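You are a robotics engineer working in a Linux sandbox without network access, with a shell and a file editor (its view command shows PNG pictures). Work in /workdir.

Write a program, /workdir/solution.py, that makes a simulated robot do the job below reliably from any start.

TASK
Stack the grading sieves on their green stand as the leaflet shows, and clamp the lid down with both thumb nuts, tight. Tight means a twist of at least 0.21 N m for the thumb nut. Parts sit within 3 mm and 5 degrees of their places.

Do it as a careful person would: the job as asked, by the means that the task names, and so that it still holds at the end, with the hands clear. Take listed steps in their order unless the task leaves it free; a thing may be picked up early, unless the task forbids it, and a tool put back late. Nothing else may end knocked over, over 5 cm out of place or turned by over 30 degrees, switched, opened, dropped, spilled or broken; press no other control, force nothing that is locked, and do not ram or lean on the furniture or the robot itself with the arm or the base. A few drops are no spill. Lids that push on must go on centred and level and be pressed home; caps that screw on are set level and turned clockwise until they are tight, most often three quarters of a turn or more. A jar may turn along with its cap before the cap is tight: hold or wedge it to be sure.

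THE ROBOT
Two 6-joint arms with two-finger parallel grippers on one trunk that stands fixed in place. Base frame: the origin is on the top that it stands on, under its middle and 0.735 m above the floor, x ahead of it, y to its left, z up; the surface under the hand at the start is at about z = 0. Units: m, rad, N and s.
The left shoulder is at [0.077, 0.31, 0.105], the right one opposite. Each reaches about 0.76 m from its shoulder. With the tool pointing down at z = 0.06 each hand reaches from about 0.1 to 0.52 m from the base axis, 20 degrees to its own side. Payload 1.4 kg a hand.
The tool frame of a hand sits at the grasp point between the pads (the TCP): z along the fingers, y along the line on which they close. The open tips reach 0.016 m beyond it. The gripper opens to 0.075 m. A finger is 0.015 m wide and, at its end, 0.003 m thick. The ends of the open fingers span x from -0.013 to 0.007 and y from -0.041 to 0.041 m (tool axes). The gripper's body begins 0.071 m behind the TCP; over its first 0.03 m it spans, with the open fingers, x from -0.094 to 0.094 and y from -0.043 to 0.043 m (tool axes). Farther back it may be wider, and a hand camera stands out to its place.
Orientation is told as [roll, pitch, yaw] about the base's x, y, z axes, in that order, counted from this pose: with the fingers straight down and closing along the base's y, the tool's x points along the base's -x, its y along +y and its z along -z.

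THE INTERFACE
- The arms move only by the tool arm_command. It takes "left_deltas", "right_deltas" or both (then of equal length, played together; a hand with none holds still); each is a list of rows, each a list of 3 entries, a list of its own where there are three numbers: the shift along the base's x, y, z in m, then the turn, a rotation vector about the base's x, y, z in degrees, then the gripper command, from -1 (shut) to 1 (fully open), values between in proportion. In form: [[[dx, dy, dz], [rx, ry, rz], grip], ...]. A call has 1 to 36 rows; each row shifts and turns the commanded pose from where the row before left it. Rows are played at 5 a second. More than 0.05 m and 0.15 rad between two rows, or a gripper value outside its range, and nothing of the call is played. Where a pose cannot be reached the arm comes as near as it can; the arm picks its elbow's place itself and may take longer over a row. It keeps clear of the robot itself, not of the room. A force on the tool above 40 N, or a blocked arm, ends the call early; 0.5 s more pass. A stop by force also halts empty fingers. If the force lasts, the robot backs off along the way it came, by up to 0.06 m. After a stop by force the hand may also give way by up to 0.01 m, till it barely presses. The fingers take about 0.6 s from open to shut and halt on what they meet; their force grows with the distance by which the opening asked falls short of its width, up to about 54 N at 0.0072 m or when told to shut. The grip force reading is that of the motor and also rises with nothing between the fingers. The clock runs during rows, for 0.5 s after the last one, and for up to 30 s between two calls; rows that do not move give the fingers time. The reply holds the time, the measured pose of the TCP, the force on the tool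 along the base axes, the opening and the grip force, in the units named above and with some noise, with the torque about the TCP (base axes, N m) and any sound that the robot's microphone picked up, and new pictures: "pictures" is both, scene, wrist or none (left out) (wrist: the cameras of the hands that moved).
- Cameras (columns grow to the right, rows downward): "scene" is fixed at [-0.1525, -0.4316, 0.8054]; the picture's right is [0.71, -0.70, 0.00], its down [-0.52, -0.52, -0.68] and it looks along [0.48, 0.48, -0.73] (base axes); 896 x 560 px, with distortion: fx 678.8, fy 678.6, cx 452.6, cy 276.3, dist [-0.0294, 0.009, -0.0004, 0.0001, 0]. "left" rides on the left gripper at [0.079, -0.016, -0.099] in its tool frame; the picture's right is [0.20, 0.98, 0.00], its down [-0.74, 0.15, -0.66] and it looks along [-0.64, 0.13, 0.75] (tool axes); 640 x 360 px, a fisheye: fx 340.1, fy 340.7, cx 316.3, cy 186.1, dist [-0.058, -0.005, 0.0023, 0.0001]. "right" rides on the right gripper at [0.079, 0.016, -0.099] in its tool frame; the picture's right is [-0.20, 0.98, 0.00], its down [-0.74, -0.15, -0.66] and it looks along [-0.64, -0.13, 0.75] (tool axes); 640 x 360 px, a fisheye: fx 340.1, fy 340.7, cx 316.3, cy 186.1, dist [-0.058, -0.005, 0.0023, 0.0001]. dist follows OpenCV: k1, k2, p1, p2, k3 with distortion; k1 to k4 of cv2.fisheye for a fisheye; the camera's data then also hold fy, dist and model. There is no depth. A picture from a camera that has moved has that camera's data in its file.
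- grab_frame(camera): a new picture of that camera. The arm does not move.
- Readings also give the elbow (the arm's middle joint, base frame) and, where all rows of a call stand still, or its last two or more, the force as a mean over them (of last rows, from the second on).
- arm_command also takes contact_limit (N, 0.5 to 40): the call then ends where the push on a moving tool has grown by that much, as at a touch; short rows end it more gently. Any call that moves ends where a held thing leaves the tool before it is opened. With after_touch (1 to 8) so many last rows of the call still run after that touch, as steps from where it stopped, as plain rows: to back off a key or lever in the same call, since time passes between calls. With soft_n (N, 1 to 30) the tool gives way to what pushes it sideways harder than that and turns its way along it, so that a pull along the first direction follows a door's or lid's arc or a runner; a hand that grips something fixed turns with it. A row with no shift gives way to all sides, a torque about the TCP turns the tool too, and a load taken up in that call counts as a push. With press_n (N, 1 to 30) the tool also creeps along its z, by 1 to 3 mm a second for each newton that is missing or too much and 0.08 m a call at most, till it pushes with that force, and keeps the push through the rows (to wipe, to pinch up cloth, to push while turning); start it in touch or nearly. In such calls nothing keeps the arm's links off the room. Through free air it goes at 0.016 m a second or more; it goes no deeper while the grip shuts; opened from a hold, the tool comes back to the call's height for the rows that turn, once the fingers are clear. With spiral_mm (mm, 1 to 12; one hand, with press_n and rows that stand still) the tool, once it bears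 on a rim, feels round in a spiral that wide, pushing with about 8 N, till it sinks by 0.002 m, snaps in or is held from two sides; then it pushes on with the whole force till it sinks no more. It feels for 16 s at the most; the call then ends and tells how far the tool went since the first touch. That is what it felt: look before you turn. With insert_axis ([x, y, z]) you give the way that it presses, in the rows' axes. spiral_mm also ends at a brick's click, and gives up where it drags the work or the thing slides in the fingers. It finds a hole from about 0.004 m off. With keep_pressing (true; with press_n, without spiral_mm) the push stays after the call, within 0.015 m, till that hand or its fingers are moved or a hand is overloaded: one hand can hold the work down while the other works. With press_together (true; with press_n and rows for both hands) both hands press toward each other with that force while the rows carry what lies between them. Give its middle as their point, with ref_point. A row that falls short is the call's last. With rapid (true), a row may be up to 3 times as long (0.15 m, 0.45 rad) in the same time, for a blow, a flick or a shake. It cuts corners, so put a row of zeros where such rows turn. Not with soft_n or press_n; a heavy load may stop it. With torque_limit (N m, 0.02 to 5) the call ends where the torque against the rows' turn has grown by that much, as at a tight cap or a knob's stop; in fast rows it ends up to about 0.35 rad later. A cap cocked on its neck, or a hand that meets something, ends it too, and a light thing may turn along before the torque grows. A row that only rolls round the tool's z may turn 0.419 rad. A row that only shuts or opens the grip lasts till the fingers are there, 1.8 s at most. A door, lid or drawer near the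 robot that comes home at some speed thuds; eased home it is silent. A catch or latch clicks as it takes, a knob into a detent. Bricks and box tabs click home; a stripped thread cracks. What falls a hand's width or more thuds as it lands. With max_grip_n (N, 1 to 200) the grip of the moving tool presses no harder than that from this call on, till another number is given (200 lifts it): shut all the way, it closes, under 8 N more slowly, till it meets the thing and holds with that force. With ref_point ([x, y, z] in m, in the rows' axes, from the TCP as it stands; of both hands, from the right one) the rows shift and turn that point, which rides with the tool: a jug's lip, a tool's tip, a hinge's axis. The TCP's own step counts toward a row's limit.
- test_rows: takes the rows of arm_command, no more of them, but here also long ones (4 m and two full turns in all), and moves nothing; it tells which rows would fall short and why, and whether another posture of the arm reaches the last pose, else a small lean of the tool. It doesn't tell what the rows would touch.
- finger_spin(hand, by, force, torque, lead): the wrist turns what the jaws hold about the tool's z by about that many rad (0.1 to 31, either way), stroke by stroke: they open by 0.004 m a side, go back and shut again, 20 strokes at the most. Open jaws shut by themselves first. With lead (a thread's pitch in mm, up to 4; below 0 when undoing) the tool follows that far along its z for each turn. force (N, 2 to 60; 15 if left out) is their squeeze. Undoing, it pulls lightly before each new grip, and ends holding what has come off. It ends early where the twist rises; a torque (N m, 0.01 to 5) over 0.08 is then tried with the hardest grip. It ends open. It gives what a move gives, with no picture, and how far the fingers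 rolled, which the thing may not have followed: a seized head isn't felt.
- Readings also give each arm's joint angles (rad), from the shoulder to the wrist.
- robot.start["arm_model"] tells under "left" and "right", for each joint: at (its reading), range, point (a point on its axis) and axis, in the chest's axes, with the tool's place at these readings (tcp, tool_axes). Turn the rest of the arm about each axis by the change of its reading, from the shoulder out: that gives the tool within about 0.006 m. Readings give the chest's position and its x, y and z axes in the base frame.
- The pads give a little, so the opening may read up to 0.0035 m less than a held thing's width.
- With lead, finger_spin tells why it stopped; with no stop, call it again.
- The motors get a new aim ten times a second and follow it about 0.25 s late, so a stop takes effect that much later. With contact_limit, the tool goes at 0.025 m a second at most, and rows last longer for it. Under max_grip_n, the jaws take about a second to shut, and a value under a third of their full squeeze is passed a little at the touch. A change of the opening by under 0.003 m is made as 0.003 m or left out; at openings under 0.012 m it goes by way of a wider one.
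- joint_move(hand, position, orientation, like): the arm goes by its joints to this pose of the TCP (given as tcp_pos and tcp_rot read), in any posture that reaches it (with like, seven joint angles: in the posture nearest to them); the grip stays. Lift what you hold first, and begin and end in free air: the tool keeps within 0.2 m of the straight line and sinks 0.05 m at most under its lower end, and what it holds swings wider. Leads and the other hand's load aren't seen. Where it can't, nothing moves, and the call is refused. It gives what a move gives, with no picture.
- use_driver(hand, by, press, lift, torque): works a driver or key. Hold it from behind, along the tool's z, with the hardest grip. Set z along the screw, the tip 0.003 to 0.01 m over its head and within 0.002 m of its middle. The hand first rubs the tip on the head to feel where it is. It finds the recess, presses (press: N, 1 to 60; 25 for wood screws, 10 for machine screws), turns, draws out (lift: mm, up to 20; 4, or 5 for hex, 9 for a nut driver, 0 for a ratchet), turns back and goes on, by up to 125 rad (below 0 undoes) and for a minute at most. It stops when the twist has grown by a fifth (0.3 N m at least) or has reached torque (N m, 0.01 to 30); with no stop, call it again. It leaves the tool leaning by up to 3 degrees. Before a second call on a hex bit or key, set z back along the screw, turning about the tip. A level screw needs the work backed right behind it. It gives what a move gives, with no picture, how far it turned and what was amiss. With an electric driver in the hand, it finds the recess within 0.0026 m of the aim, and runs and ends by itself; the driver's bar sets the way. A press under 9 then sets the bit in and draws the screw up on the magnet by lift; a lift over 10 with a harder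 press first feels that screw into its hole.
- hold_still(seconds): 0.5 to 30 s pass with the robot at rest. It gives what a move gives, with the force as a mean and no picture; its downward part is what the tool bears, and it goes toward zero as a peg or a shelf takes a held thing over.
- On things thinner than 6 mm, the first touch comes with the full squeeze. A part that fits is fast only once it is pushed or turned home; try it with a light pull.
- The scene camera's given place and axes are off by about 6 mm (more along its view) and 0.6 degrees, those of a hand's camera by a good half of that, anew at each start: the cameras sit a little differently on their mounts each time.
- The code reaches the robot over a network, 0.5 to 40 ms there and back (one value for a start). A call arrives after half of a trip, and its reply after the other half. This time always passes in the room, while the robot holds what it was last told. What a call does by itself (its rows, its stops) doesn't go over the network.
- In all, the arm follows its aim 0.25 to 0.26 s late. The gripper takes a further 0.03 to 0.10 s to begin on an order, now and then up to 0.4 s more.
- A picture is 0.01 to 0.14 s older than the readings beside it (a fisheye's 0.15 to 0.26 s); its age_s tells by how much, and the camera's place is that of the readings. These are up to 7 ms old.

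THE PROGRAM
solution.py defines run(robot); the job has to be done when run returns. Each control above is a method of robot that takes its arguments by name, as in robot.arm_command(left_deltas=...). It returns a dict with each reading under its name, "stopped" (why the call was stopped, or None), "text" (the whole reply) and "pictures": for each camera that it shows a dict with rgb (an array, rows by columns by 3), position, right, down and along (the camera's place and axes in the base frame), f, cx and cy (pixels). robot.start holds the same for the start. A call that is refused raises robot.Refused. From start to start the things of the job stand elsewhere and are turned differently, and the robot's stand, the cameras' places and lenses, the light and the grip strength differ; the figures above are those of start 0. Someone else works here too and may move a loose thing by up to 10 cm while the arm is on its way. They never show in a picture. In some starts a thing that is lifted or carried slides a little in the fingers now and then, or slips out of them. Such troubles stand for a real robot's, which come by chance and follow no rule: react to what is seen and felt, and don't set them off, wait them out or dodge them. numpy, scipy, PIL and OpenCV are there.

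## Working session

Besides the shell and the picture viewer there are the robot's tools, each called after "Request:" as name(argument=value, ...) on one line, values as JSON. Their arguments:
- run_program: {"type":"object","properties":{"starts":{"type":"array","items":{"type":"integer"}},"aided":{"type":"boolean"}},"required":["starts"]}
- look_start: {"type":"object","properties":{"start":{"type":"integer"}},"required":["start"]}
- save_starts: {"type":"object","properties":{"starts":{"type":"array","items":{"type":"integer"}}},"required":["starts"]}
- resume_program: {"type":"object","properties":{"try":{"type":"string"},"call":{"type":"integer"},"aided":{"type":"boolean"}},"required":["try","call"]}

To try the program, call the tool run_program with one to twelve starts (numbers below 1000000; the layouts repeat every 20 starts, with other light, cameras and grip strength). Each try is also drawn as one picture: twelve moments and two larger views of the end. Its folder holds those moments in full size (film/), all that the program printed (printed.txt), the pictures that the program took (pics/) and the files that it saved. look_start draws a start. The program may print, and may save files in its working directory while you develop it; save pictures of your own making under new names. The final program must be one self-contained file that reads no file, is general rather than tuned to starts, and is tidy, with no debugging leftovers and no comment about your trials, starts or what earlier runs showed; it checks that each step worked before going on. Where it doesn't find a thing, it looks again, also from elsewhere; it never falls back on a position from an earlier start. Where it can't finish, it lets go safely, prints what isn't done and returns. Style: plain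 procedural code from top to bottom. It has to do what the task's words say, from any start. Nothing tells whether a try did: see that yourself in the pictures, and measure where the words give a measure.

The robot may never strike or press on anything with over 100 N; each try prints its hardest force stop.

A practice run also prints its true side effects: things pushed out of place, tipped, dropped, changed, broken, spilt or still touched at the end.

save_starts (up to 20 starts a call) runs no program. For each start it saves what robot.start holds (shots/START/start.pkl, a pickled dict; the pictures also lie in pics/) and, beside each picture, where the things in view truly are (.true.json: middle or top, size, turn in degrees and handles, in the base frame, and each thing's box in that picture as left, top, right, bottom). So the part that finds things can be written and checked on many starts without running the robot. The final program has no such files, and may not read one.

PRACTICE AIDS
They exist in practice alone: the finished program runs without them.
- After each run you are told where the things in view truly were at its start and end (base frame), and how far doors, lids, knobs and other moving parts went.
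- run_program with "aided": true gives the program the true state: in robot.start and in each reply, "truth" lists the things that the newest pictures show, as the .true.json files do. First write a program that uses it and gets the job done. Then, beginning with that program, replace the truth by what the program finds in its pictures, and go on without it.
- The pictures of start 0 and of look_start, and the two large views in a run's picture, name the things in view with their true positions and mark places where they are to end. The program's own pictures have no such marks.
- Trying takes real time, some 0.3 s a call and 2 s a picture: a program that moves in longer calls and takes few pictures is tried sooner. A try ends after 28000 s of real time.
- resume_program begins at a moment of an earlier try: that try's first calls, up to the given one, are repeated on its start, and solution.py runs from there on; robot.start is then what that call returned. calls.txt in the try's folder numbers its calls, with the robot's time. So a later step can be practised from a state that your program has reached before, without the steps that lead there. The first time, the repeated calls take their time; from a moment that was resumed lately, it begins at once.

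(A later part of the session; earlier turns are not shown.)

View /workdir/pics/m.png

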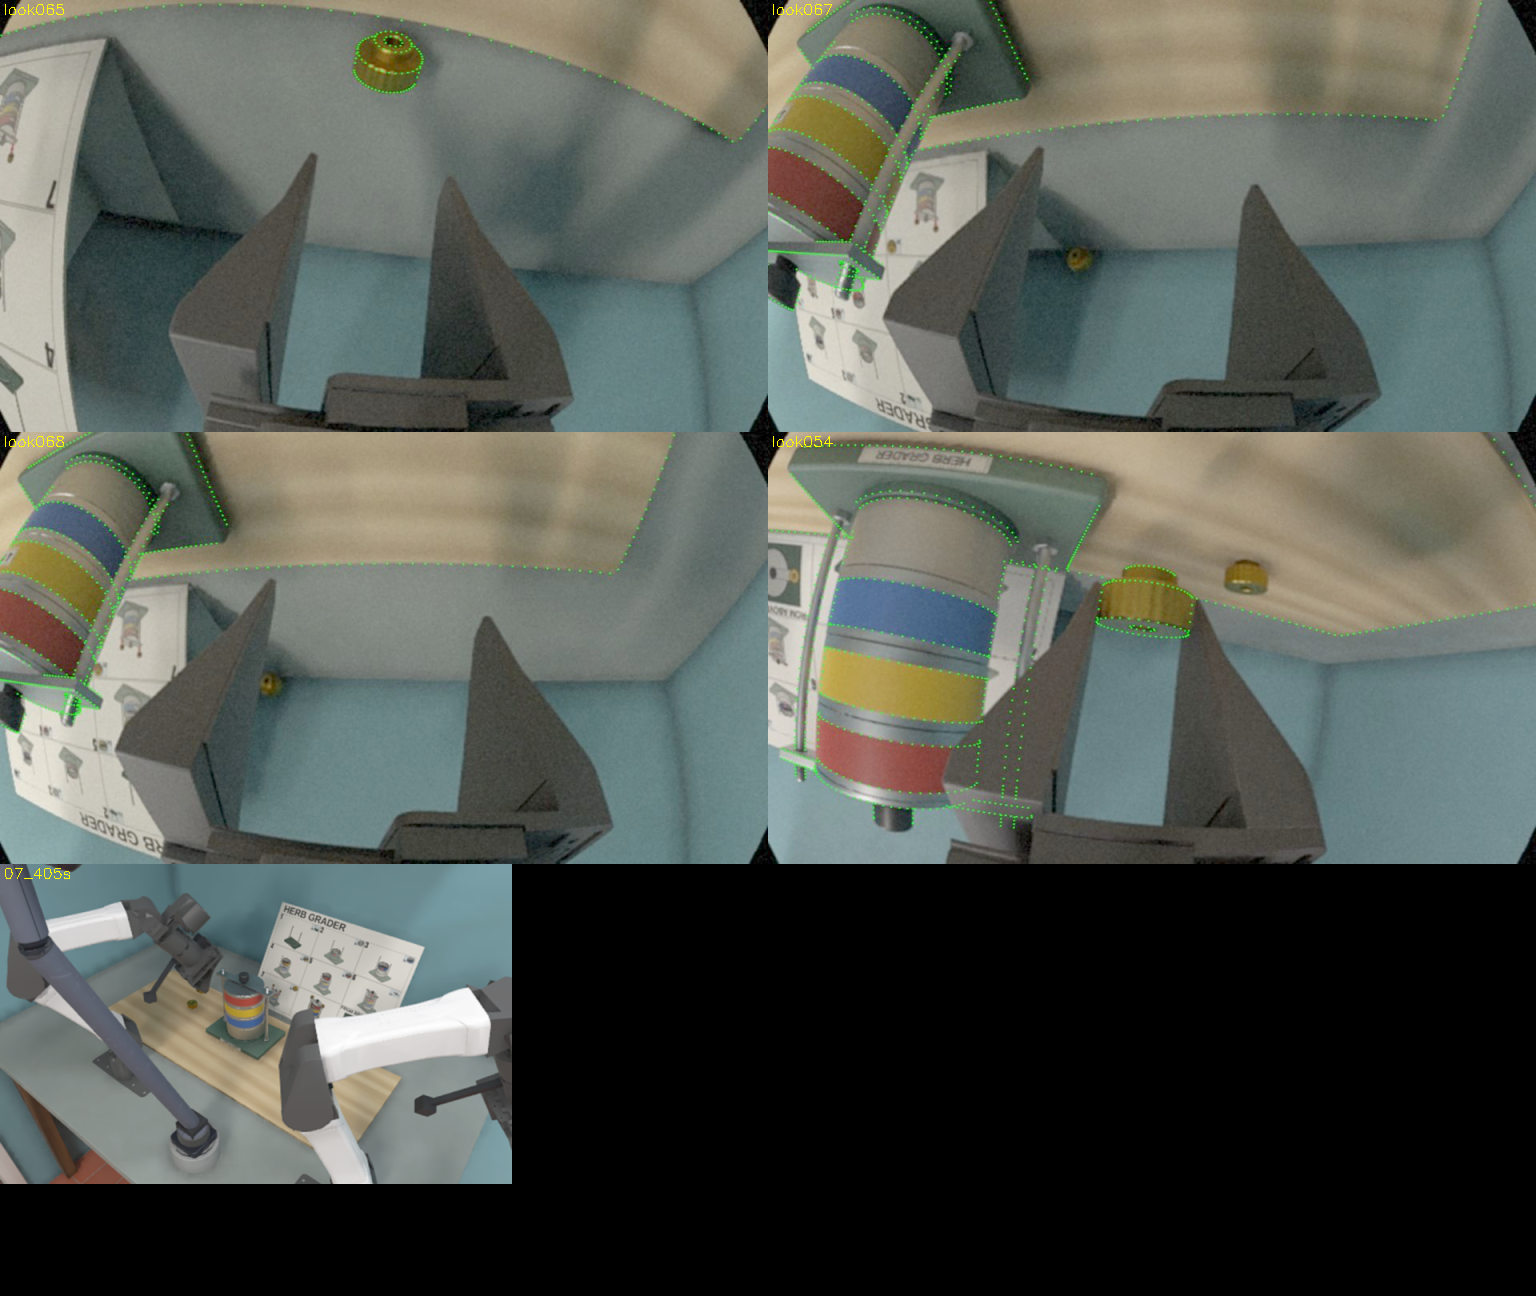

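```bash
cd /workdir/dev && wc -l p*.py && cat p1_head.py p3_motion.py
```

```text
   231 p1_head.py
   389 p2_old.py
   433 p2_vision.py
   278 p3_motion.py
   247 p4_survey.py
    80 p5_old.py
   172 p5_plan.py
   477 p6_task.py
  2307 total
"""Stacks the herb grader (pan, fine, medium, coarse sieve, lid) and clamps it with both thumb nuts.

The motors' readings are some degrees and millimetres off the hands' true poses. Every wrist picture is therefore
fitted with a model of the work place, and what that reveals is used to correct the next moves.
Units are m, rad, N and s unless a name or text says degrees. A pose is a pair (position, rotation matrix).
"""
from itertools import groupby, product

import cv2
import numpy as np
from scipy.linalg import block_diag
from scipy.ndimage import gaussian_filter1d, maximum_filter, maximum_filter1d
from scipy.spatial.transform import Rotation

UP = np.array([0.0, 0.0, 1.0])
DOWN_POSE = np.diag([-1.0, 1.0, -1.0])
SIDE = {"left": 1.0, "right": -1.0}
Q_LOW = np.array([-2.58, -1.536, 0.45, -1.536, -1.536, -2.059])
Q_HIGH = np.array([2.58, 2.059, 3.054, 1.536, 1.536, 2.059])

# Sizes of the parts; heights are above the table.
BOARD_HALF, BOARD_TOP, STAND_AHEAD = (0.15, 0.3995), 0.009, 0.04
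PLATE_HALF, PLATE_LOW, PLATE_TOP, PLATE_ROUND = (0.0612, 0.0888), 0.012, 0.0262, 0.002
SEAT_INNER, SEAT_OUTER, SEAT_FLOOR, SEAT_TOP = 0.0474, 0.0539, 0.027, 0.033
ROD_OFFSET, ROD_RADIUS, THREAD_RADIUS, ROD_TOP = 0.0701, 0.0038, 0.0038, 0.1935
RIM_RADIUS, WALL_RADIUS, MOUTH_RADIUS, SIEVE_HEIGHT, SIEVE_PITCH = 0.0504, 0.049, 0.0471, 0.042, 0.034
SHOULDER, BAND_LOW, BAND_HIGH, BEAD_LOW, BEAD = 0.0077, 0.014, 0.0365, 0.0408, 0.0018
LID_DISC, BAR_LOW, BAR_TOP, KNOB_TOP, KNOB_ROUND = 0.0106, 0.0107, 0.0167, 0.0404, 0.002
DISC_RADIUS, BAR_HALF, HOLE_RADIUS, KNOB_RADIUS = 0.0503, (0.0828, 0.0106), 0.0049, 0.0127
NUT_RADIUS, NUT_HEIGHT, HUB_RADIUS, HUB_HEIGHT, BORE_RADIUS = 0.0144, 0.0177, 0.0081, 0.0067, 0.0039
LEAFLET_HALF, LEAFLET_TOP, LEAFLET_LEAN = 0.21, 0.265, 0.095
ORDER = ("pan", "fine", "medium", "coarse")
ROUND_PARTS = ORDER + ("round part",)
NUTS = ("first nut", "second nut")
TWIST = 0.34  # N m, beyond the joints' friction
THREAD_START, PITCH, NUT_MIDDLE = 0.187, 0.00125, (HUB_HEIGHT + NUT_HEIGHT) / 2

state = {}
world = {}
chance = np.random.default_rng(0)


class Mishap(Exception):
    """Something that went wrong in a step."""


# ---------------------------------------------------------------- geometry and the arm

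def unit(v):
    return v / (np.linalg.norm(v, axis=-1, keepdims=True) + 1e-12)


def rot(v):
    return cv2.Rodrigues(np.asarray(v, float).reshape(3, 1))[0]


def rotvec(R):
    return Rotation.from_matrix(R).as_rotvec()


def rx(a):
    c, s = np.cos(a), np.sin(a)
    return np.array([[1, 0, 0], [0, c, -s], [0, s, c]])


def ry(a):
    c, s = np.cos(a), np.sin(a)
    return np.array([[c, 0, s], [0, 1, 0], [-s, 0, c]])


def rz(a):
    c, s = np.cos(a), np.sin(a)
    return np.array([[c, -s, 0], [s, c, 0], [0, 0, 1]])


def at_height(p, z):
    return np.array([p[0], p[1], z])


def compose(a, b):
    return a[0] + a[1] @ b[0], a[1] @ b[1]


def invert(a):
    return -a[1].T @ a[0], a[1].T


def shifted(pose, v):
    return pose[0] + v, pose[1]


def nudged(pose, x):
    """The pose shifted by x[:3] and turned about its own origin by x[3:6]."""
    return pose[0] + x[:3], rot(x[3:6]) @ pose[1]


def difference(a, b):
    """The nudge that takes pose b to pose a."""
    return np.r_[a[0] - b[0], rotvec(a[1] @ b[1].T)]


def tilt_of(R):
    """Degrees between a part's axis and the vertical."""
    return np.degrees(np.arccos(np.clip(R[2, 2], -1, 1)))


def yaw_of(R):
    return np.degrees(np.arctan2(R[1, 0], R[0, 0]))


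def turn_onto(a, b):
    """The shortest rotation from one direction to another."""
    return rot(unit(np.cross(a, b)) * np.arccos(np.clip(a @ b, -1, 1)))


def tool_rot(yaw, lean=0.0, roll=0.0):
    """Tool axes for degrees of yaw, of lean about the closing line (fingertips ahead) and of roll to the side."""
    return rz(np.radians(yaw)) @ ry(-np.radians(lean)) @ rx(np.radians(roll)) @ DOWN_POSE


def other_hand(hand):
    return "right" if hand == "left" else "left"


def arm_foot(hand):
    return np.array([0.06, 0.3 * SIDE[hand], 0.0])


def bearing(hand, p):
    """Degrees at which the point lies as seen from the arm's foot."""
    d = p[:2] - arm_foot(hand)[:2]
    return np.degrees(np.arctan2(d[1], d[0]))


def arm_chain(hand, q):
    """A point on each joint's axis, the axes, and the tool's pose."""
    R = rz(q[0])
    across = R[:, 1]
    shoulder = arm_foot(hand) + R @ [0.02, 0, 0.105]
    R = R @ ry(q[1])
    elbow = shoulder + R @ [0, 0, 0.264]
    R = R @ ry(q[2] - np.pi / 2)
    bend = elbow + R @ [0.245, 0, 0.06]
    R = R @ ry(q[3] - np.pi / 2)
    wrist = bend + R @ [0, 0, -0.074]
    R2 = R @ rx(q[4]) @ rz(q[5])
    points = np.array([arm_foot(hand), shoulder, elbow, bend, wrist, wrist])
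    axes = np.array([UP, across, across, across, R[:, 0], R2[:, 2]])
    return points, axes, (wrist + R2 @ [-0.044, 0, -0.1663], R2 @ DOWN_POSE)


def tool_pose(hand, q):
    return arm_chain(hand, q)[2]


def joints_for(hand, pose):
    """Joint angles for the pose; they may lie outside the joints' ranges."""
    p, R = pose
    wrist = p - R @ [0.044, 0, 0.1663] - arm_foot(hand)
    q0 = np.arctan2(wrist[1], wrist[0])
    M = rz(-q0) @ R @ DOWN_POSE
    pitch = np.arctan2(M[0, 2], M[2, 2])
    r = np.hypot(wrist[0], wrist[1]) + 0.074 * np.sin(pitch) - 0.02
    h = wrist[2] + 0.074 * np.cos(pitch) - 0.105
    upper, fore = 0.264, np.hypot(0.245, 0.06)
    c = (r * r + h * h - upper ** 2 - fore ** 2) / (2 * upper * fore)
    bend = np.arccos(np.clip(c, -1, 1))
    q1 = np.arctan2(r, h) - np.arctan2(fore * np.sin(bend), upper + fore * np.cos(bend))
    q2 = bend + np.arctan2(0.06, 0.245) - 2 * max(c - 1, 0)
    return np.array([q0, q1, q2, pitch + np.pi - q1 - q2, -np.arcsin(np.clip(M[1, 2], -1, 1)),
                     np.arctan2(M[1, 0], M[1, 1])])


def read_pose(hand):
    a = state["reading"][hand + "_tcp_rot"]
    return np.array(state["reading"][hand + "_tcp_pos"], float), rz(a[2]) @ ry(a[1]) @ rx(a[0]) @ DOWN_POSE


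def opening(hand):
    return max(state["reading"][hand + "_opening"], 0.0)


# ---------------------------------------------------------------- how far a hand is off its readings

def error_basis(hand, pose):
    """Joint angles, and how errors in the joints, the tool and the base would show at this read pose."""
    q = joints_for(hand, pose)
    points, axes, _ = arm_chain(hand, np.clip(q, Q_LOW, Q_HIGH))
    joints = np.vstack([np.cross(axes, pose[0] - points).T, axes.T])
    tool = np.kron(np.diag([0.004, 0.05]), pose[1])
    base = np.diag([0.008, 0.008, 0.003, 0.008, 0.008, 0.012])
    return q, joints, np.hstack([joints * 0.012, tool, base]), state["looks"]


def error_kernel(a, b):
    dq = a[0] - b[0]
    K = a[2] @ b[2].T + (a[1] * (0.012 ** 2 * np.exp(-0.5 * (dq / 0.7) ** 2))) @ b[1].T
    local = np.exp(-0.5 * (dq @ dq) / 0.4 ** 2) + 0.4 * np.exp(-abs(a[3] - b[3]) / 3.0)
    return K + np.diag([0.0012 ** 2] * 3 + [0.004 ** 2] * 3) * local


def note_error(hand, basis, L, y):
    """Adds what a picture told of the hand's error e, in the form y = L e + noise of size one."""
    seen = state["errors"][hand] = state["errors"][hand][-23:] + [(basis, L, y)]
    K = np.block([[La @ error_kernel(a, b) @ Lb.T for b, Lb, _ in seen] for a, La, _ in seen])
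    inverse = np.linalg.inv(K + np.eye(len(K)))
    state["solved"][hand] = inverse, inverse @ np.concatenate([s[2] for s in seen])
    state["offset"][hand] = compose(invert(true_pose(hand)), read_pose(hand))


def hand_error(hand, pose):
    """Mean and covariance of the nudge from this read pose to the true one (a Gaussian process)."""
    a = error_basis(hand, pose)
    if not state["errors"][hand]:
        return np.zeros(6), error_kernel(a, a)
    inverse, weights = state["solved"][hand]
    k = np.hstack([error_kernel(a, b) @ L.T for b, L, _ in state["errors"][hand]])
    return k @ weights, error_kernel(a, a) - k @ inverse @ k.T


def true_pose(hand):
    pose = read_pose(hand)
    return nudged(pose, hand_error(hand, pose)[0])


def as_read(hand, pose):
    """What the motors read when the tool truly has this pose."""
    guess = pose
    for _ in range(2):
        guess = nudged(pose, -hand_error(hand, guess)[0])
    return guess


# ---------------------------------------------------------------- clearance

def hand_balls(hand, gap, held):
    """Balls (x, y, z, radius in the tool's frame) that fill the gripper, its camera and what it holds."""
    finger = np.array([[4, 2, 12, 3], [2, 3, 4, 5], [-6, 2, 2, 4], [2, 4, -8, 6], [-14, 3, -9, 5], [0, 7, -22, 8],
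                       [-13, 6, -22, 8], [-27, 4, -22, 7], [-2, 11, -38, 10], [-20, 10, -38, 10], [-40, 7, -38, 9],
                       [-4, 13, -55, 12], [-29, 13, -55, 12], [-54, 12, -54, 13], [-74, 12, -63, 14],
                       [-85, 12, -74, 13]]) * 1e-3
    finger = finger + [0, gap / 2, 0, 0]
    side = -SIDE[hand]
    body = [[x, y, -76, 13] for x in (-82, -56, -30, -4) for y in (-32, -11, 11, 32)]
    body += [[-44, 0, z, 32] for z in (-105, -135, -166)] + [[-80, 0, -105, 20]]
    body += [[86, 17 * side, -107, 20], [62, 13 * side, -112, 10], [42, 10 * side, -116, 10],
             [22, 7 * side, -120, 10], [2, 4 * side, -124, 10]]
    balls = [finger, finger * [1, -1, 1, 1], np.array(body) * 1e-3]
    if held:
        own = thing_balls(held[0])
        balls.append(np.c_[held[1][0] + own[:, :3] @ held[1][1].T, own[:, 3]])
    return np.vstack(balls)


def thing_balls(name):
    a = np.linspace(0, 2 * np.pi, 20, endpoint=False)
    ring = np.c_[np.cos(a), np.sin(a), 0 * a, 0 * a]
    if name in ORDER:
        return np.vstack([ring * (RIM_RADIUS - 0.008) + [0, 0, z, 0.008] for z in (0.008, 0.021, 0.034)])
    if name == "lid":
        bar = [[x * k, 0, 0.014, 0.011] for x in (0.058, 0.073) for k in (1, -1)]
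        return np.vstack([ring * (RIM_RADIUS - 0.006) + [0, 0, 0.006, 0.006], bar, [[0, 0, 0.029, 0.014]]])
    return ring[::2] * 0.008 + [0, 0, 0.01, 0.008]


def arm_balls(hand, q):
    points, axes, _ = arm_chain(hand, q)
    forearm = np.linspace(points[2] + 0.03 * UP, points[3], 6)
    upper = np.linspace(points[1], points[2], 6)
    motor = points[4] + np.outer([0.01, 0.05], axes[4])
    return np.c_[np.vstack([forearm, upper, motor]), [0.045] * 12 + [0.038] * 2]


def body_gap(hand, q):
    """The room between the wrist and the first joint's axis, and between the gripper and its own arm."""
    points, _, pose = arm_chain(hand, q)
    outward = (points[4] - points[0]) @ rz(q[0])[:, 0] - 0.07
    if q[2] < 1.9:
        return outward
    foot, upper = points[0] + np.outer([0.03, 0.11], UP), np.linspace(points[1], points[2], 9)[1:6]
    body = np.c_[np.vstack([foot, upper]), [0.08, 0.064] + [0.036] * 5]
    own = placed(state["gripper"][hand], pose)
    return min(outward, (np.linalg.norm(own[:, None, :3] - body[:, :3], axis=2) - own[:, None, 3] - body[:, 3]).min())


def arm_room(hand, pose):
    """The arm's room at a read pose, in rad or the like: to its joints' ends, its full stretch and its own body."""
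    q = joints_for(hand, pose)
    room = min((q - Q_LOW).min(), (Q_HIGH - q).min(), 0.55 * (q[2] - 0.24) ** 2 - 0.03)
    return room if room < 0 else min(room, 0.06 + 9 * body_gap(hand, q))


def cylinder_gap(P, centre, radius, top):
    side, above = np.hypot(P[:, 0] - centre[0], P[:, 1] - centre[1]) - radius, P[:, 2] - top
    return np.hypot(np.maximum(side, 0), np.maximum(above, 0)) + np.minimum(np.maximum(side, above), 0)


def box_gap(P, pose, half, top):
    local = (P - pose[0]) @ pose[1]
    d = np.c_[np.abs(local[:, :2]) - half, local[:, 2] - top]
    return np.linalg.norm(np.maximum(d, 0), axis=1) + np.minimum(d.max(1), 0)


def leaflet_gap(P):
    block = compose(world["leaflet"], (LEAFLET_SLOPE[:, 0] * 0.1, LEAFLET_SLOPE))
    return box_gap(P, block, (0.1, LEAFLET_HALF), np.hypot(LEAFLET_LEAN, LEAFLET_TOP))


def gaps(balls, skip=()):
    """How far each ball is from the nearest thing in the room, leaving out those named."""
    P = balls[:, :3]
    found = [P[:, 2], np.hypot(P[:, 0], P[:, 1]) - 0.07, leaflet_gap(P), box_gap(P, world["board"], BOARD_HALF, BOARD_TOP),
             box_gap(P, world["stand"], PLATE_HALF, SEAT_TOP)]
    found += [cylinder_gap(P, rod_foot(k), ROD_RADIUS, ROD_TOP) for k in (1, -1) if k not in skip]
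    for name, pose in world["things"].items():
        if name in skip:
            continue
        if name in ORDER:
            found.append(cylinder_gap(P, pose[0], RIM_RADIUS, pose[0][2] + SIEVE_HEIGHT))
        elif name == "lid":
            found += [cylinder_gap(P, pose[0], RIM_RADIUS, pose[0][2] + LID_DISC), box_gap(P, pose, BAR_HALF, BAR_TOP),
                      cylinder_gap(P, pose[0], KNOB_RADIUS, pose[0][2] + KNOB_TOP)]
        else:
            found.append(np.linalg.norm(P - pose[0] - pose[1][:, 2] * 0.011, axis=1) - 0.016)
    return np.min(found, 0) - balls[:, 3]


def placed(balls, pose):
    return np.c_[pose[0] + balls[:, :3] @ pose[1].T, balls[:, 3]]


def clearance(hand, poses, gap, held=None):
    """For each true pose of the tool, how far the arm and its load stay from everything, also from things not yet found."""
    own = hand_balls(hand, gap, held)
    balls = np.array([np.vstack([placed(own, pose), arm_balls(hand, joints_for(hand, pose))]) for pose in poses])
    room = gaps(balls.reshape(-1, 4)).reshape(len(poses), -1).min(1)
    room = np.minimum(room, (balls[:, :len(own), 2] - own[:, 3]).min(1) - 0.04)
    other = other_hand(hand)
    rest = np.vstack([placed(hand_balls(other, 0.075, state["held"][other])[10::4], read_pose(other)),
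                      arm_balls(other, joints_for(other, read_pose(other)))])
    apart = np.linalg.norm(balls[:, ::3, None, :3] - rest[:, :3], axis=3) - balls[:, ::3, None, 3] - rest[:, 3]
    return np.minimum(room, apart.min((1, 2)) - 0.02)


# ---------------------------------------------------------------- moving

def call(name, **arguments):
    try:
        reply = getattr(state["robot"], name)(**arguments)
    except state["robot"].Refused as refusal:
        raise Mishap(f"the robot refused {name}: {refusal}") from None
    state["reading"].update({key: value for key, value in reply.items() if key.startswith(("left_", "right_"))})
    return reply


def come_to_rest(hand):
    for _ in range(6):
        before = read_pose(hand)
        call("hold_still", seconds=0.5)
        moved = difference(read_pose(hand), before)
        if np.linalg.norm(moved[:3]) < 0.0006 and np.linalg.norm(moved[3:]) < 0.003:
            return


def still_picture(hand):
    """A wrist picture that fits the readings, although it is older than they are."""
    come_to_rest(hand)
    return call("grab_frame", camera=hand)["pictures"][hand]


def play(hand, steps, rest=0, rapid=False):
    """Sends rows, then so many still rows. A step is a read pose to go to, or a gap for the fingers."""
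    rows = []
    for step in list(steps) + [None] * rest:
        pose = step if isinstance(step, tuple) else state["aim"][hand]
        if np.isscalar(step):
            state["grip"][hand] = float(np.clip(step / 0.0375 - 1, -1, 1))
        move = difference(pose, state["aim"][hand])
        parts = int(max(np.linalg.norm(move[:3]) / 0.045, np.linalg.norm(move[3:]) / (0.42 if rapid else 0.14))) + 1
        rows += [[(move[:3] / parts).tolist(), np.degrees(move[3:] / parts).tolist(), state["grip"][hand]]] * parts
        state["aim"][hand] = pose
    for i in range(0, len(rows), 36):
        reply = call("arm_command", **{hand + "_deltas": rows[i:i + 36]}, rapid=rapid)
        if reply["stopped"] or "out of reach" in reply["text"]:
            miss, state["aim"][hand] = difference(state["aim"][hand], read_pose(hand)), read_pose(hand)
            if reply["stopped"] or i + 36 < len(rows) or np.linalg.norm(miss[:3]) > 0.02:
                raise Mishap(f"the {hand} arm did not get there ({reply['stopped'] or 'out of reach'})")


def eased(n):
    """So many shares of a way, closer together at its ends."""
    t = np.arange(1, n + 1) / n
    return t - 0.4 * np.sin(2 * np.pi * t) / (2 * np.pi)


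def straight(a, b, step=0.012, turn=0.07):
    d = difference(b, a)
    n = int(max(np.linalg.norm(d[:3]) / step, np.linalg.norm(d[3:]) / turn)) + 1
    return [nudged(a, d * (i + 1) / n) for i in range(n)]


def slide(hand, pose, step=0.012):
    """Moves in a straight line to a true pose."""
    play(hand, straight(state["aim"][hand], as_read(hand, pose), step))


def settle(hand, pose, within=0.0008, tries=5):
    """Corrects what friction leaves of the way to a true pose. Returns the distance that remains."""
    goal = as_read(hand, pose)
    for i in range(tries + 1):
        miss = difference(goal, read_pose(hand))
        if i == tries or (np.linalg.norm(miss[:3]) < within and np.linalg.norm(miss[3:]) < 8 * within):
            return np.linalg.norm(miss[:3])
        aim = nudged(state["aim"][hand], 0.8 * miss)
        lead = difference(aim, goal)
        lead *= min(1, 0.012 / (np.linalg.norm(lead[:3]) + 1e-9), 0.05 / (np.linalg.norm(lead[3:]) + 1e-9))
        play(hand, [nudged(goal, lead)], rest=1)


def joint_path(hand, corners, step=0.03, turn=0.11):
    """Read poses along straight lines in joint space, slower at the corners."""
    poses = []
    for a, b in zip(corners, corners[1:]):
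        fine = [tool_pose(hand, a + (b - a) * t) for t in np.linspace(0, 1, 5)]
        moves = np.array([difference(p, q) for p, q in zip(fine, fine[1:])])
        shift, angle = np.linalg.norm(moves.reshape(-1, 2, 3), axis=2).max(0)
        n = int(4.8 * max(shift / step, angle / turn)) + 1
        poses += [tool_pose(hand, a + (b - a) * s) for s in eased(n)]
    return poses


def find_route(hand, start, goal, gap):
    """Corners of a way in joint space that keeps clear of everything, or None."""
    held = state["held"][hand]
    ends = [tool_pose(hand, q) for q in (start, goal)]
    errors = [hand_error(hand, pose)[0] for pose in ends]
    error = np.mean([np.r_[e[:3], pose[1].T @ e[3:]] for e, pose in zip(errors, ends)], 0)

    def room(qs):
        poses = [tool_pose(hand, q) for q in qs]
        found = clearance(hand, [(p + error[:3], R @ rot(error[3:])) for p, R in poses], gap, held)
        return poses, np.minimum(found, [body_gap(hand, q) + 0.016 for q in qs])

    end_room = room([start, goal])[1]

    def passable(a, b):
        n = int(np.abs((b - a) * [1, 1, 1, 0.6, 0.5, 0.4]).sum() / 0.04) + 2
        poses, found = room([a + (b - a) * t for t in np.linspace(0, 1, n)])
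        near_ends = [[r - 0.003 + 0.15 * np.linalg.norm(p - end[0]) for p, _ in poses] for r, end in zip(end_room, ends)]
        return (found >= np.minimum(np.min(near_ends, 0), 0.022)).all()

    if passable(start, goal):
        return [start, goal]
    reached = [[[start]], [[goal]]]
    for i in range(500):
        mine, theirs = reached[i % 2], reached[1 - i % 2]
        way = mine[0] if i < 60 or chance.random() < 0.4 else mine[chance.integers(len(mine))]
        q = way[-1] + (theirs[0][0] - way[-1]) * chance.random() * chance.choice([0, 0.5, 1])
        q += chance.normal(size=6) * [0.1, 0.1, 0.1, 0.15, 0.08, 0.15]
        q += np.array([0, -0.45, 0, 0.1, 0, 0]) * chance.random()
        q[2] -= 0.4 * chance.random()
        q = np.clip(q, Q_LOW + 0.03, Q_HIGH - 0.03)
        if room([q])[1][0] < 0.022 or not passable(way[-1], q):
            continue
        mine.append(way + [q])
        for other in [theirs[0]] + sorted(theirs[1:], key=lambda w: np.abs(w[-1] - q).sum())[:2]:
            if passable(q, other[-1]):
                route = mine[-1] + other[::-1]
                return route[::-1] if i % 2 else route
    return None


def travel(hand, pose, gap=None):
    """Goes round all obstacles to a true pose."""
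    start = np.clip(joints_for(hand, state["aim"][hand]), Q_LOW, Q_HIGH)
    goal = np.clip(joints_for(hand, as_read(hand, pose)), Q_LOW + 0.005, Q_HIGH - 0.005)
    route = arm_room(hand, as_read(hand, pose)) > -0.05 and find_route(hand, start, goal, max(opening(hand), gap or 0))
    if not route:
        raise Mishap(f"the {hand} arm has no free way to {np.round(pose[0], 3)}")
    play(hand, [gap] * (gap is not None) + joint_path(hand, route))


def parking_joints(hand):
    return np.array([0.9 * SIDE[hand], -0.45, 1.75, 1.3, 0, 0])


def park(hand):
    """Takes an arm out of the other's way."""
    if np.abs(joints_for(hand, state["aim"][hand]) - parking_joints(hand)).max() > 0.2:
        travel(hand, tool_pose(hand, parking_joints(hand)))


def rise(hand):
    """Lifts the hand straight up over all things and parks it, for which nothing needs to be known."""
    p, R = state["aim"][hand]
    across = rz(np.radians(bearing(hand, p)))[:, 1]
    heights = np.linspace(p[2], max(p[2], 0.26), 7)
    play(hand, [(at_height(p, z), rot(-across * 4.4 * max(z - max(p[2], 0.13), 0)) @ R) for z in heights])
    play(hand, joint_path(hand, [joints_for(hand, state["aim"][hand]), parking_joints(hand)]))


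def begin(robot):
    state.update(robot=robot, reading=dict(robot.start), looks=0, errors={hand: [] for hand in SIDE}, solved={},
                 held={hand: None for hand in SIDE}, grip={hand: 1.0 for hand in SIDE}, mount={},
                 offset={hand: (np.zeros(3), np.eye(3)) for hand in SIDE}, hints={}, trust={}, sweeps={}, mishaps=0)
    state["aim"] = {hand: read_pose(hand) for hand in SIDE}
    state["gripper"] = {hand: hand_balls(hand, 0.075, None) for hand in SIDE}
    world.clear()
    world.update(things={}, stack=[], rods={})
```

```bash
cd /workdir/dev && cat p5_plan.py
```

```text
# ---------------------------------------------------------------- choosing grips and views
# A plan is a dict: its rating, the hand, the grip (the tool's pose in the thing's frame) and the tool's axes at the goal.

FEASIBLE, NUT_LEAN = 0.35, 34
OPEN = {"lid": 0.05, **{name: 0.036 for name in ORDER}, **{name: 0.046 for name in NUTS}}
WIDTH = {"lid": (0.021, 0.028), **{name: (0.0015, 0.007) for name in ORDER}, **{name: (0.0245, 0.032) for name in NUTS}}


def rating(hand, poses, gap, skip=()):
    """How well these true poses suit: about 1 with ample room in the joints and around the arm."""
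    room = min(arm_room(hand, compose(pose, state["offset"][hand])) for pose in poses)
    if room < 0.06:
        return room
    own = hand_balls(hand, gap, None)
    balls = np.array([np.vstack([placed(own, pose), arm_balls(hand, joints_for(hand, pose))]) for pose in poses])
    wanted = np.minimum(0.003 + 0.17 * np.linalg.norm(balls[0, :, :3] - poses[0][0], axis=1), 0.03)
    leeway = (gaps(balls.reshape(-1, 4), skip).reshape(len(poses), -1) / wanted).min()
    variety = 0.04 * min(state["mishaps"], 3) * chance.normal()
    return min(room / 0.2, leeway, 1) * (1 + variety) + 0.1 * min(room, 0.6) + 0.05 * min(leeway, 2)


def best(plans):
    return max(plans, key=lambda plan: plan["rating"], default={"rating": -1})


def grip_on(name, yaw, lean, side=1):
    """The tool's pose in a thing's frame: round a sieve's wall (the sieve on that side), the lid's knob or a nut's head."""
    R = tool_rot(yaw, lean)
    if name in ORDER:
        return UP * (SIEVE_HEIGHT - 0.004) + R @ [0.0025, -side * WALL_RADIUS, 0], R
    if name == "lid":
        return UP * (KNOB_TOP - 0.005) + R @ [0.002, 0, 0], R
    return UP * (NUT_MIDDLE + 0.001) - R @ [0.002, 0, 0.009], R


def pick_rating(hand, name, pose, grip):
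    tool = compose(pose, grip)
    return rating(hand, [tool, shifted(tool, UP * 0.06)], OPEN[name], [name])


def way_in(pose):
    """From a place on the stand back to where the way in between the rods begins."""
    return [pose] + [shifted(pose, world["stand"][1] @ [-x, 0, 0.034]) for x in (0, 0.035, 0.07, 0.105)]


def next_seat():
    """The pose of the next part of the stack; the lid's is turned so that its holes meet the rods."""
    stand, count = world["stand"], len(world["stack"])
    if count == len(ORDER):
        return at_height(stand[0], SEAT_FLOOR + count * SIEVE_PITCH), stand[1] @ rz(np.pi / 2)
    below = world["things"][world["stack"][-1]] if count else stand
    return at_height((stand[0] + below[0]) / 2, SEAT_FLOOR + count * SIEVE_PITCH), np.eye(3)


def plan_sieve(name, pose):
    plans, yaws = [], range(-180, 180, 10)
    for hand, side, (lean, liking) in product(SIDE, (1, -1), ((30, 0.0), (38, -0.15), (20, -0.05), (10, -0.2))):
        grips = [grip_on(name, yaw, lean, side) for yaw in yaws]
        picks = [pick_rating(hand, name, pose, grip) for grip in grips]
        if max(picks) > FEASIBLE:
            puts = [rating(hand, way_in(compose(next_seat(), grip)), 0.02, [name]) for grip in grips]
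            plans.append({"rating": min(max(picks), max(puts)) + liking, "hand": hand,
                          "grip": grips[np.argmax(picks)], "axes": grips[np.argmax(puts)][1]})
    return best(plans)


def plan_lid(name, pose):
    plans, seat = [], next_seat()
    for hand, yaw, (lean, liking) in product(SIDE, range(-180, 1, 10), ((30, 0.0), (38, -0.1), (23, -0.05))):
        goal = compose(seat, grip_on(name, yaw, lean))
        put = rating(hand, way_in(goal)[:4], 0.045, [name])
        for grip in (grip_on(name, yaw, lean), grip_on(name, yaw + 180, lean)) if put > FEASIBLE else ():
            score = min(put, pick_rating(hand, name, pose, grip)) + liking - abs(yaw + 90) / 600
            plans.append({"rating": score, "hand": hand, "grip": grip, "axes": goal[1]})
    return best(plans)


def on_rod(k, z):
    return at_height(rod_foot(k), z), np.eye(3)


def stroke_range(hand, k, lean=NUT_LEAN):
    """The yaws at which a hand can begin and end a clockwise stroke at rod k, and one at which it can come from above."""
    skip = [k] + [name for name in NUTS if world["rods"].get(-k) != name]

    def suits(yaw, height):
        return rating(hand, [compose(on_rod(k, THREAD_START + height), grip_on(NUTS[0], yaw, lean))], OPEN[NUTS[0]], skip)

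    yaws = bearing(hand, rod_foot(k)) + np.arange(60, -61, -5)
    span = max((list(row) for good, row in groupby(yaws, key=lambda yaw: suits(yaw, 0) > 0.5) if good), key=len, default=[])
    entries = [yaw for yaw in span[2:] if suits(yaw, 0.03) > 0.4]
    return (span[0], span[-1], entries[min(1, len(entries) - 1)]) if entries else (0, 0, 0)


def plan_nut(name, pose):
    plans, k = [], next(k for k in (-1, 1) if k not in world["rods"])
    for hand, (lean, liking) in product(SIDE, ((NUT_LEAN, 0.0), (26, -0.1), (40, -0.15))):
        _, last, entry = stroke_range(hand, k, lean)
        for yaw in range(-180, 180, 10) if entry - last >= 30 else ():
            grip = grip_on(name, yaw, lean)
            plans.append({"rating": pick_rating(hand, name, pose, grip) + liking, "hand": hand, "grip": grip,
                          "axes": tool_rot(entry, lean), "rod": k, "last": last + 5})
    return best(plans)


def plan_for(name, pose):
    return (plan_sieve if name in ORDER else plan_lid if name == "lid" else plan_nut)(name, pose)


def lying(name, p, R):
    """The pose of a thing with these axes that touches the board at this place."""
    if name in NUTS:
        return resting_nut(p, R, BOARD_TOP)
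    return at_height(p, BOARD_TOP + RIM_RADIUS * np.hypot(R[0, 2], R[1, 2])), R


def free_spots(name):
    """Places on the board with room for this thing, those in the middle of the arms' reach first."""
    room = 0.09 if name == "lid" else 0.06 if name in ORDER else 0.04
    spots = [world["board"][0] + world["board"][1] @ [x, y, 0]
             for x, y in product(np.arange(-0.09, 0.091, 0.03), np.arange(-0.34, 0.341, 0.04))]
    others = [(pose[0], 0.02 if other in NUTS else 0.085 if other == "lid" else RIM_RADIUS)
              for other, pose in world["things"].items() if other != name]
    spots = [p for p in spots if box_gap(p[None], world["stand"], PLATE_HALF, 1)[0] > room
             and all(np.linalg.norm((p - q)[:2]) > room + size for q, size in others)]
    return sorted(spots, key=lambda p: np.linalg.norm(p - [0.28, 0.25 * (name in NUTS), 0]))


def plan_put_down(hand, name, grip, spots):
    """How a hand with this grip can lay the thing down as upright as may be: a plan with the thing's pose."""
    plans, axis = [], grip[1].T @ UP
    for spot, yaw, lean in product(spots, range(-120, 121, 30), (None, 35, 15, -5, -25)):
        R = tool_rot(bearing(hand, spot) + yaw, lean or 0)
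        R = turn_onto(R @ axis, UP) @ R if lean is None else R
        pose = lying(name, spot, R @ grip[1].T)
        if name in NUTS or lean is None:
            score = pick_rating(hand, name, pose, grip)
            plans.append({"rating": min(score, 0.9) - tilt_of(pose[1]) / 400 if score > FEASIBLE else -1, "pose": pose})
    return best(plans)


def plan_relay(name, pose):
    """A way to take a thing that no hand can bring to its place at once, and lay it where or how it is easier to take."""
    plans, spots = [], free_spots(name)[:8]
    leans, sides = range(-30, 181, 15) if name in NUTS else (-10, 10, 30), (1, -1) if name in ORDER else (1,)
    for hand, lean, side in product(SIDE, leans, sides):
        grips = [grip_on(name, yaw, lean, side) for yaw in range(-180, 180, 15)]
        take = best({"rating": pick_rating(hand, name, pose, grip), "hand": hand, "grip": grip} for grip in grips)
        put = plan_put_down(hand, name, take["grip"], spots) if take["rating"] > FEASIBLE else {"rating": -1}
        if put["rating"] > 0:
            plans.append({**take, "rating": put["rating"] + 0.1 * take["rating"], "pose": put["pose"]})
    return best(plans)


def plan_view(point, distance):
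    """A hand and a pose from which its camera has a free view of the point."""
    plans, patch = [], point + np.array([[0, 0.02, 0], [0, -0.02, 0], [0.02, 0, 0], [-0.02, 0, 0]])
    solids = [solid for name, pose in world["things"].items() if name in world["stack"] for solid in solids_of(name, pose)]
    for hand, yaw, lean in product(SIDE, range(-90, 91, 15), (-10, 5, 20, 35)):
        place, axes = state["mount"][hand]
        R = tool_rot(bearing(hand, point) + yaw, lean)
        eye = point - R @ unit(axes[:, 2] - 0.25 * axes[:, 1]) * distance
        pose = eye - R @ place, R
        room = arm_room(hand, compose(pose, state["offset"][hand]))
        if room > 0.08 and not hidden(eye, patch, solids).any():
            leeway = gaps(np.vstack([placed(state["gripper"][hand], pose), arm_balls(hand, joints_for(hand, pose))])).min()
            variety = 0.03 * min(state["mishaps"], 4) * chance.normal()
            score = min(room / 0.2, leeway / 0.035, 1) - abs(yaw) / 500 - abs(lean - 20) / 200 + variety
            plans.append({"rating": score - np.linalg.norm(point - arm_foot(hand)) / 2, "hand": hand, "pose": pose})
    return best(plans)
```

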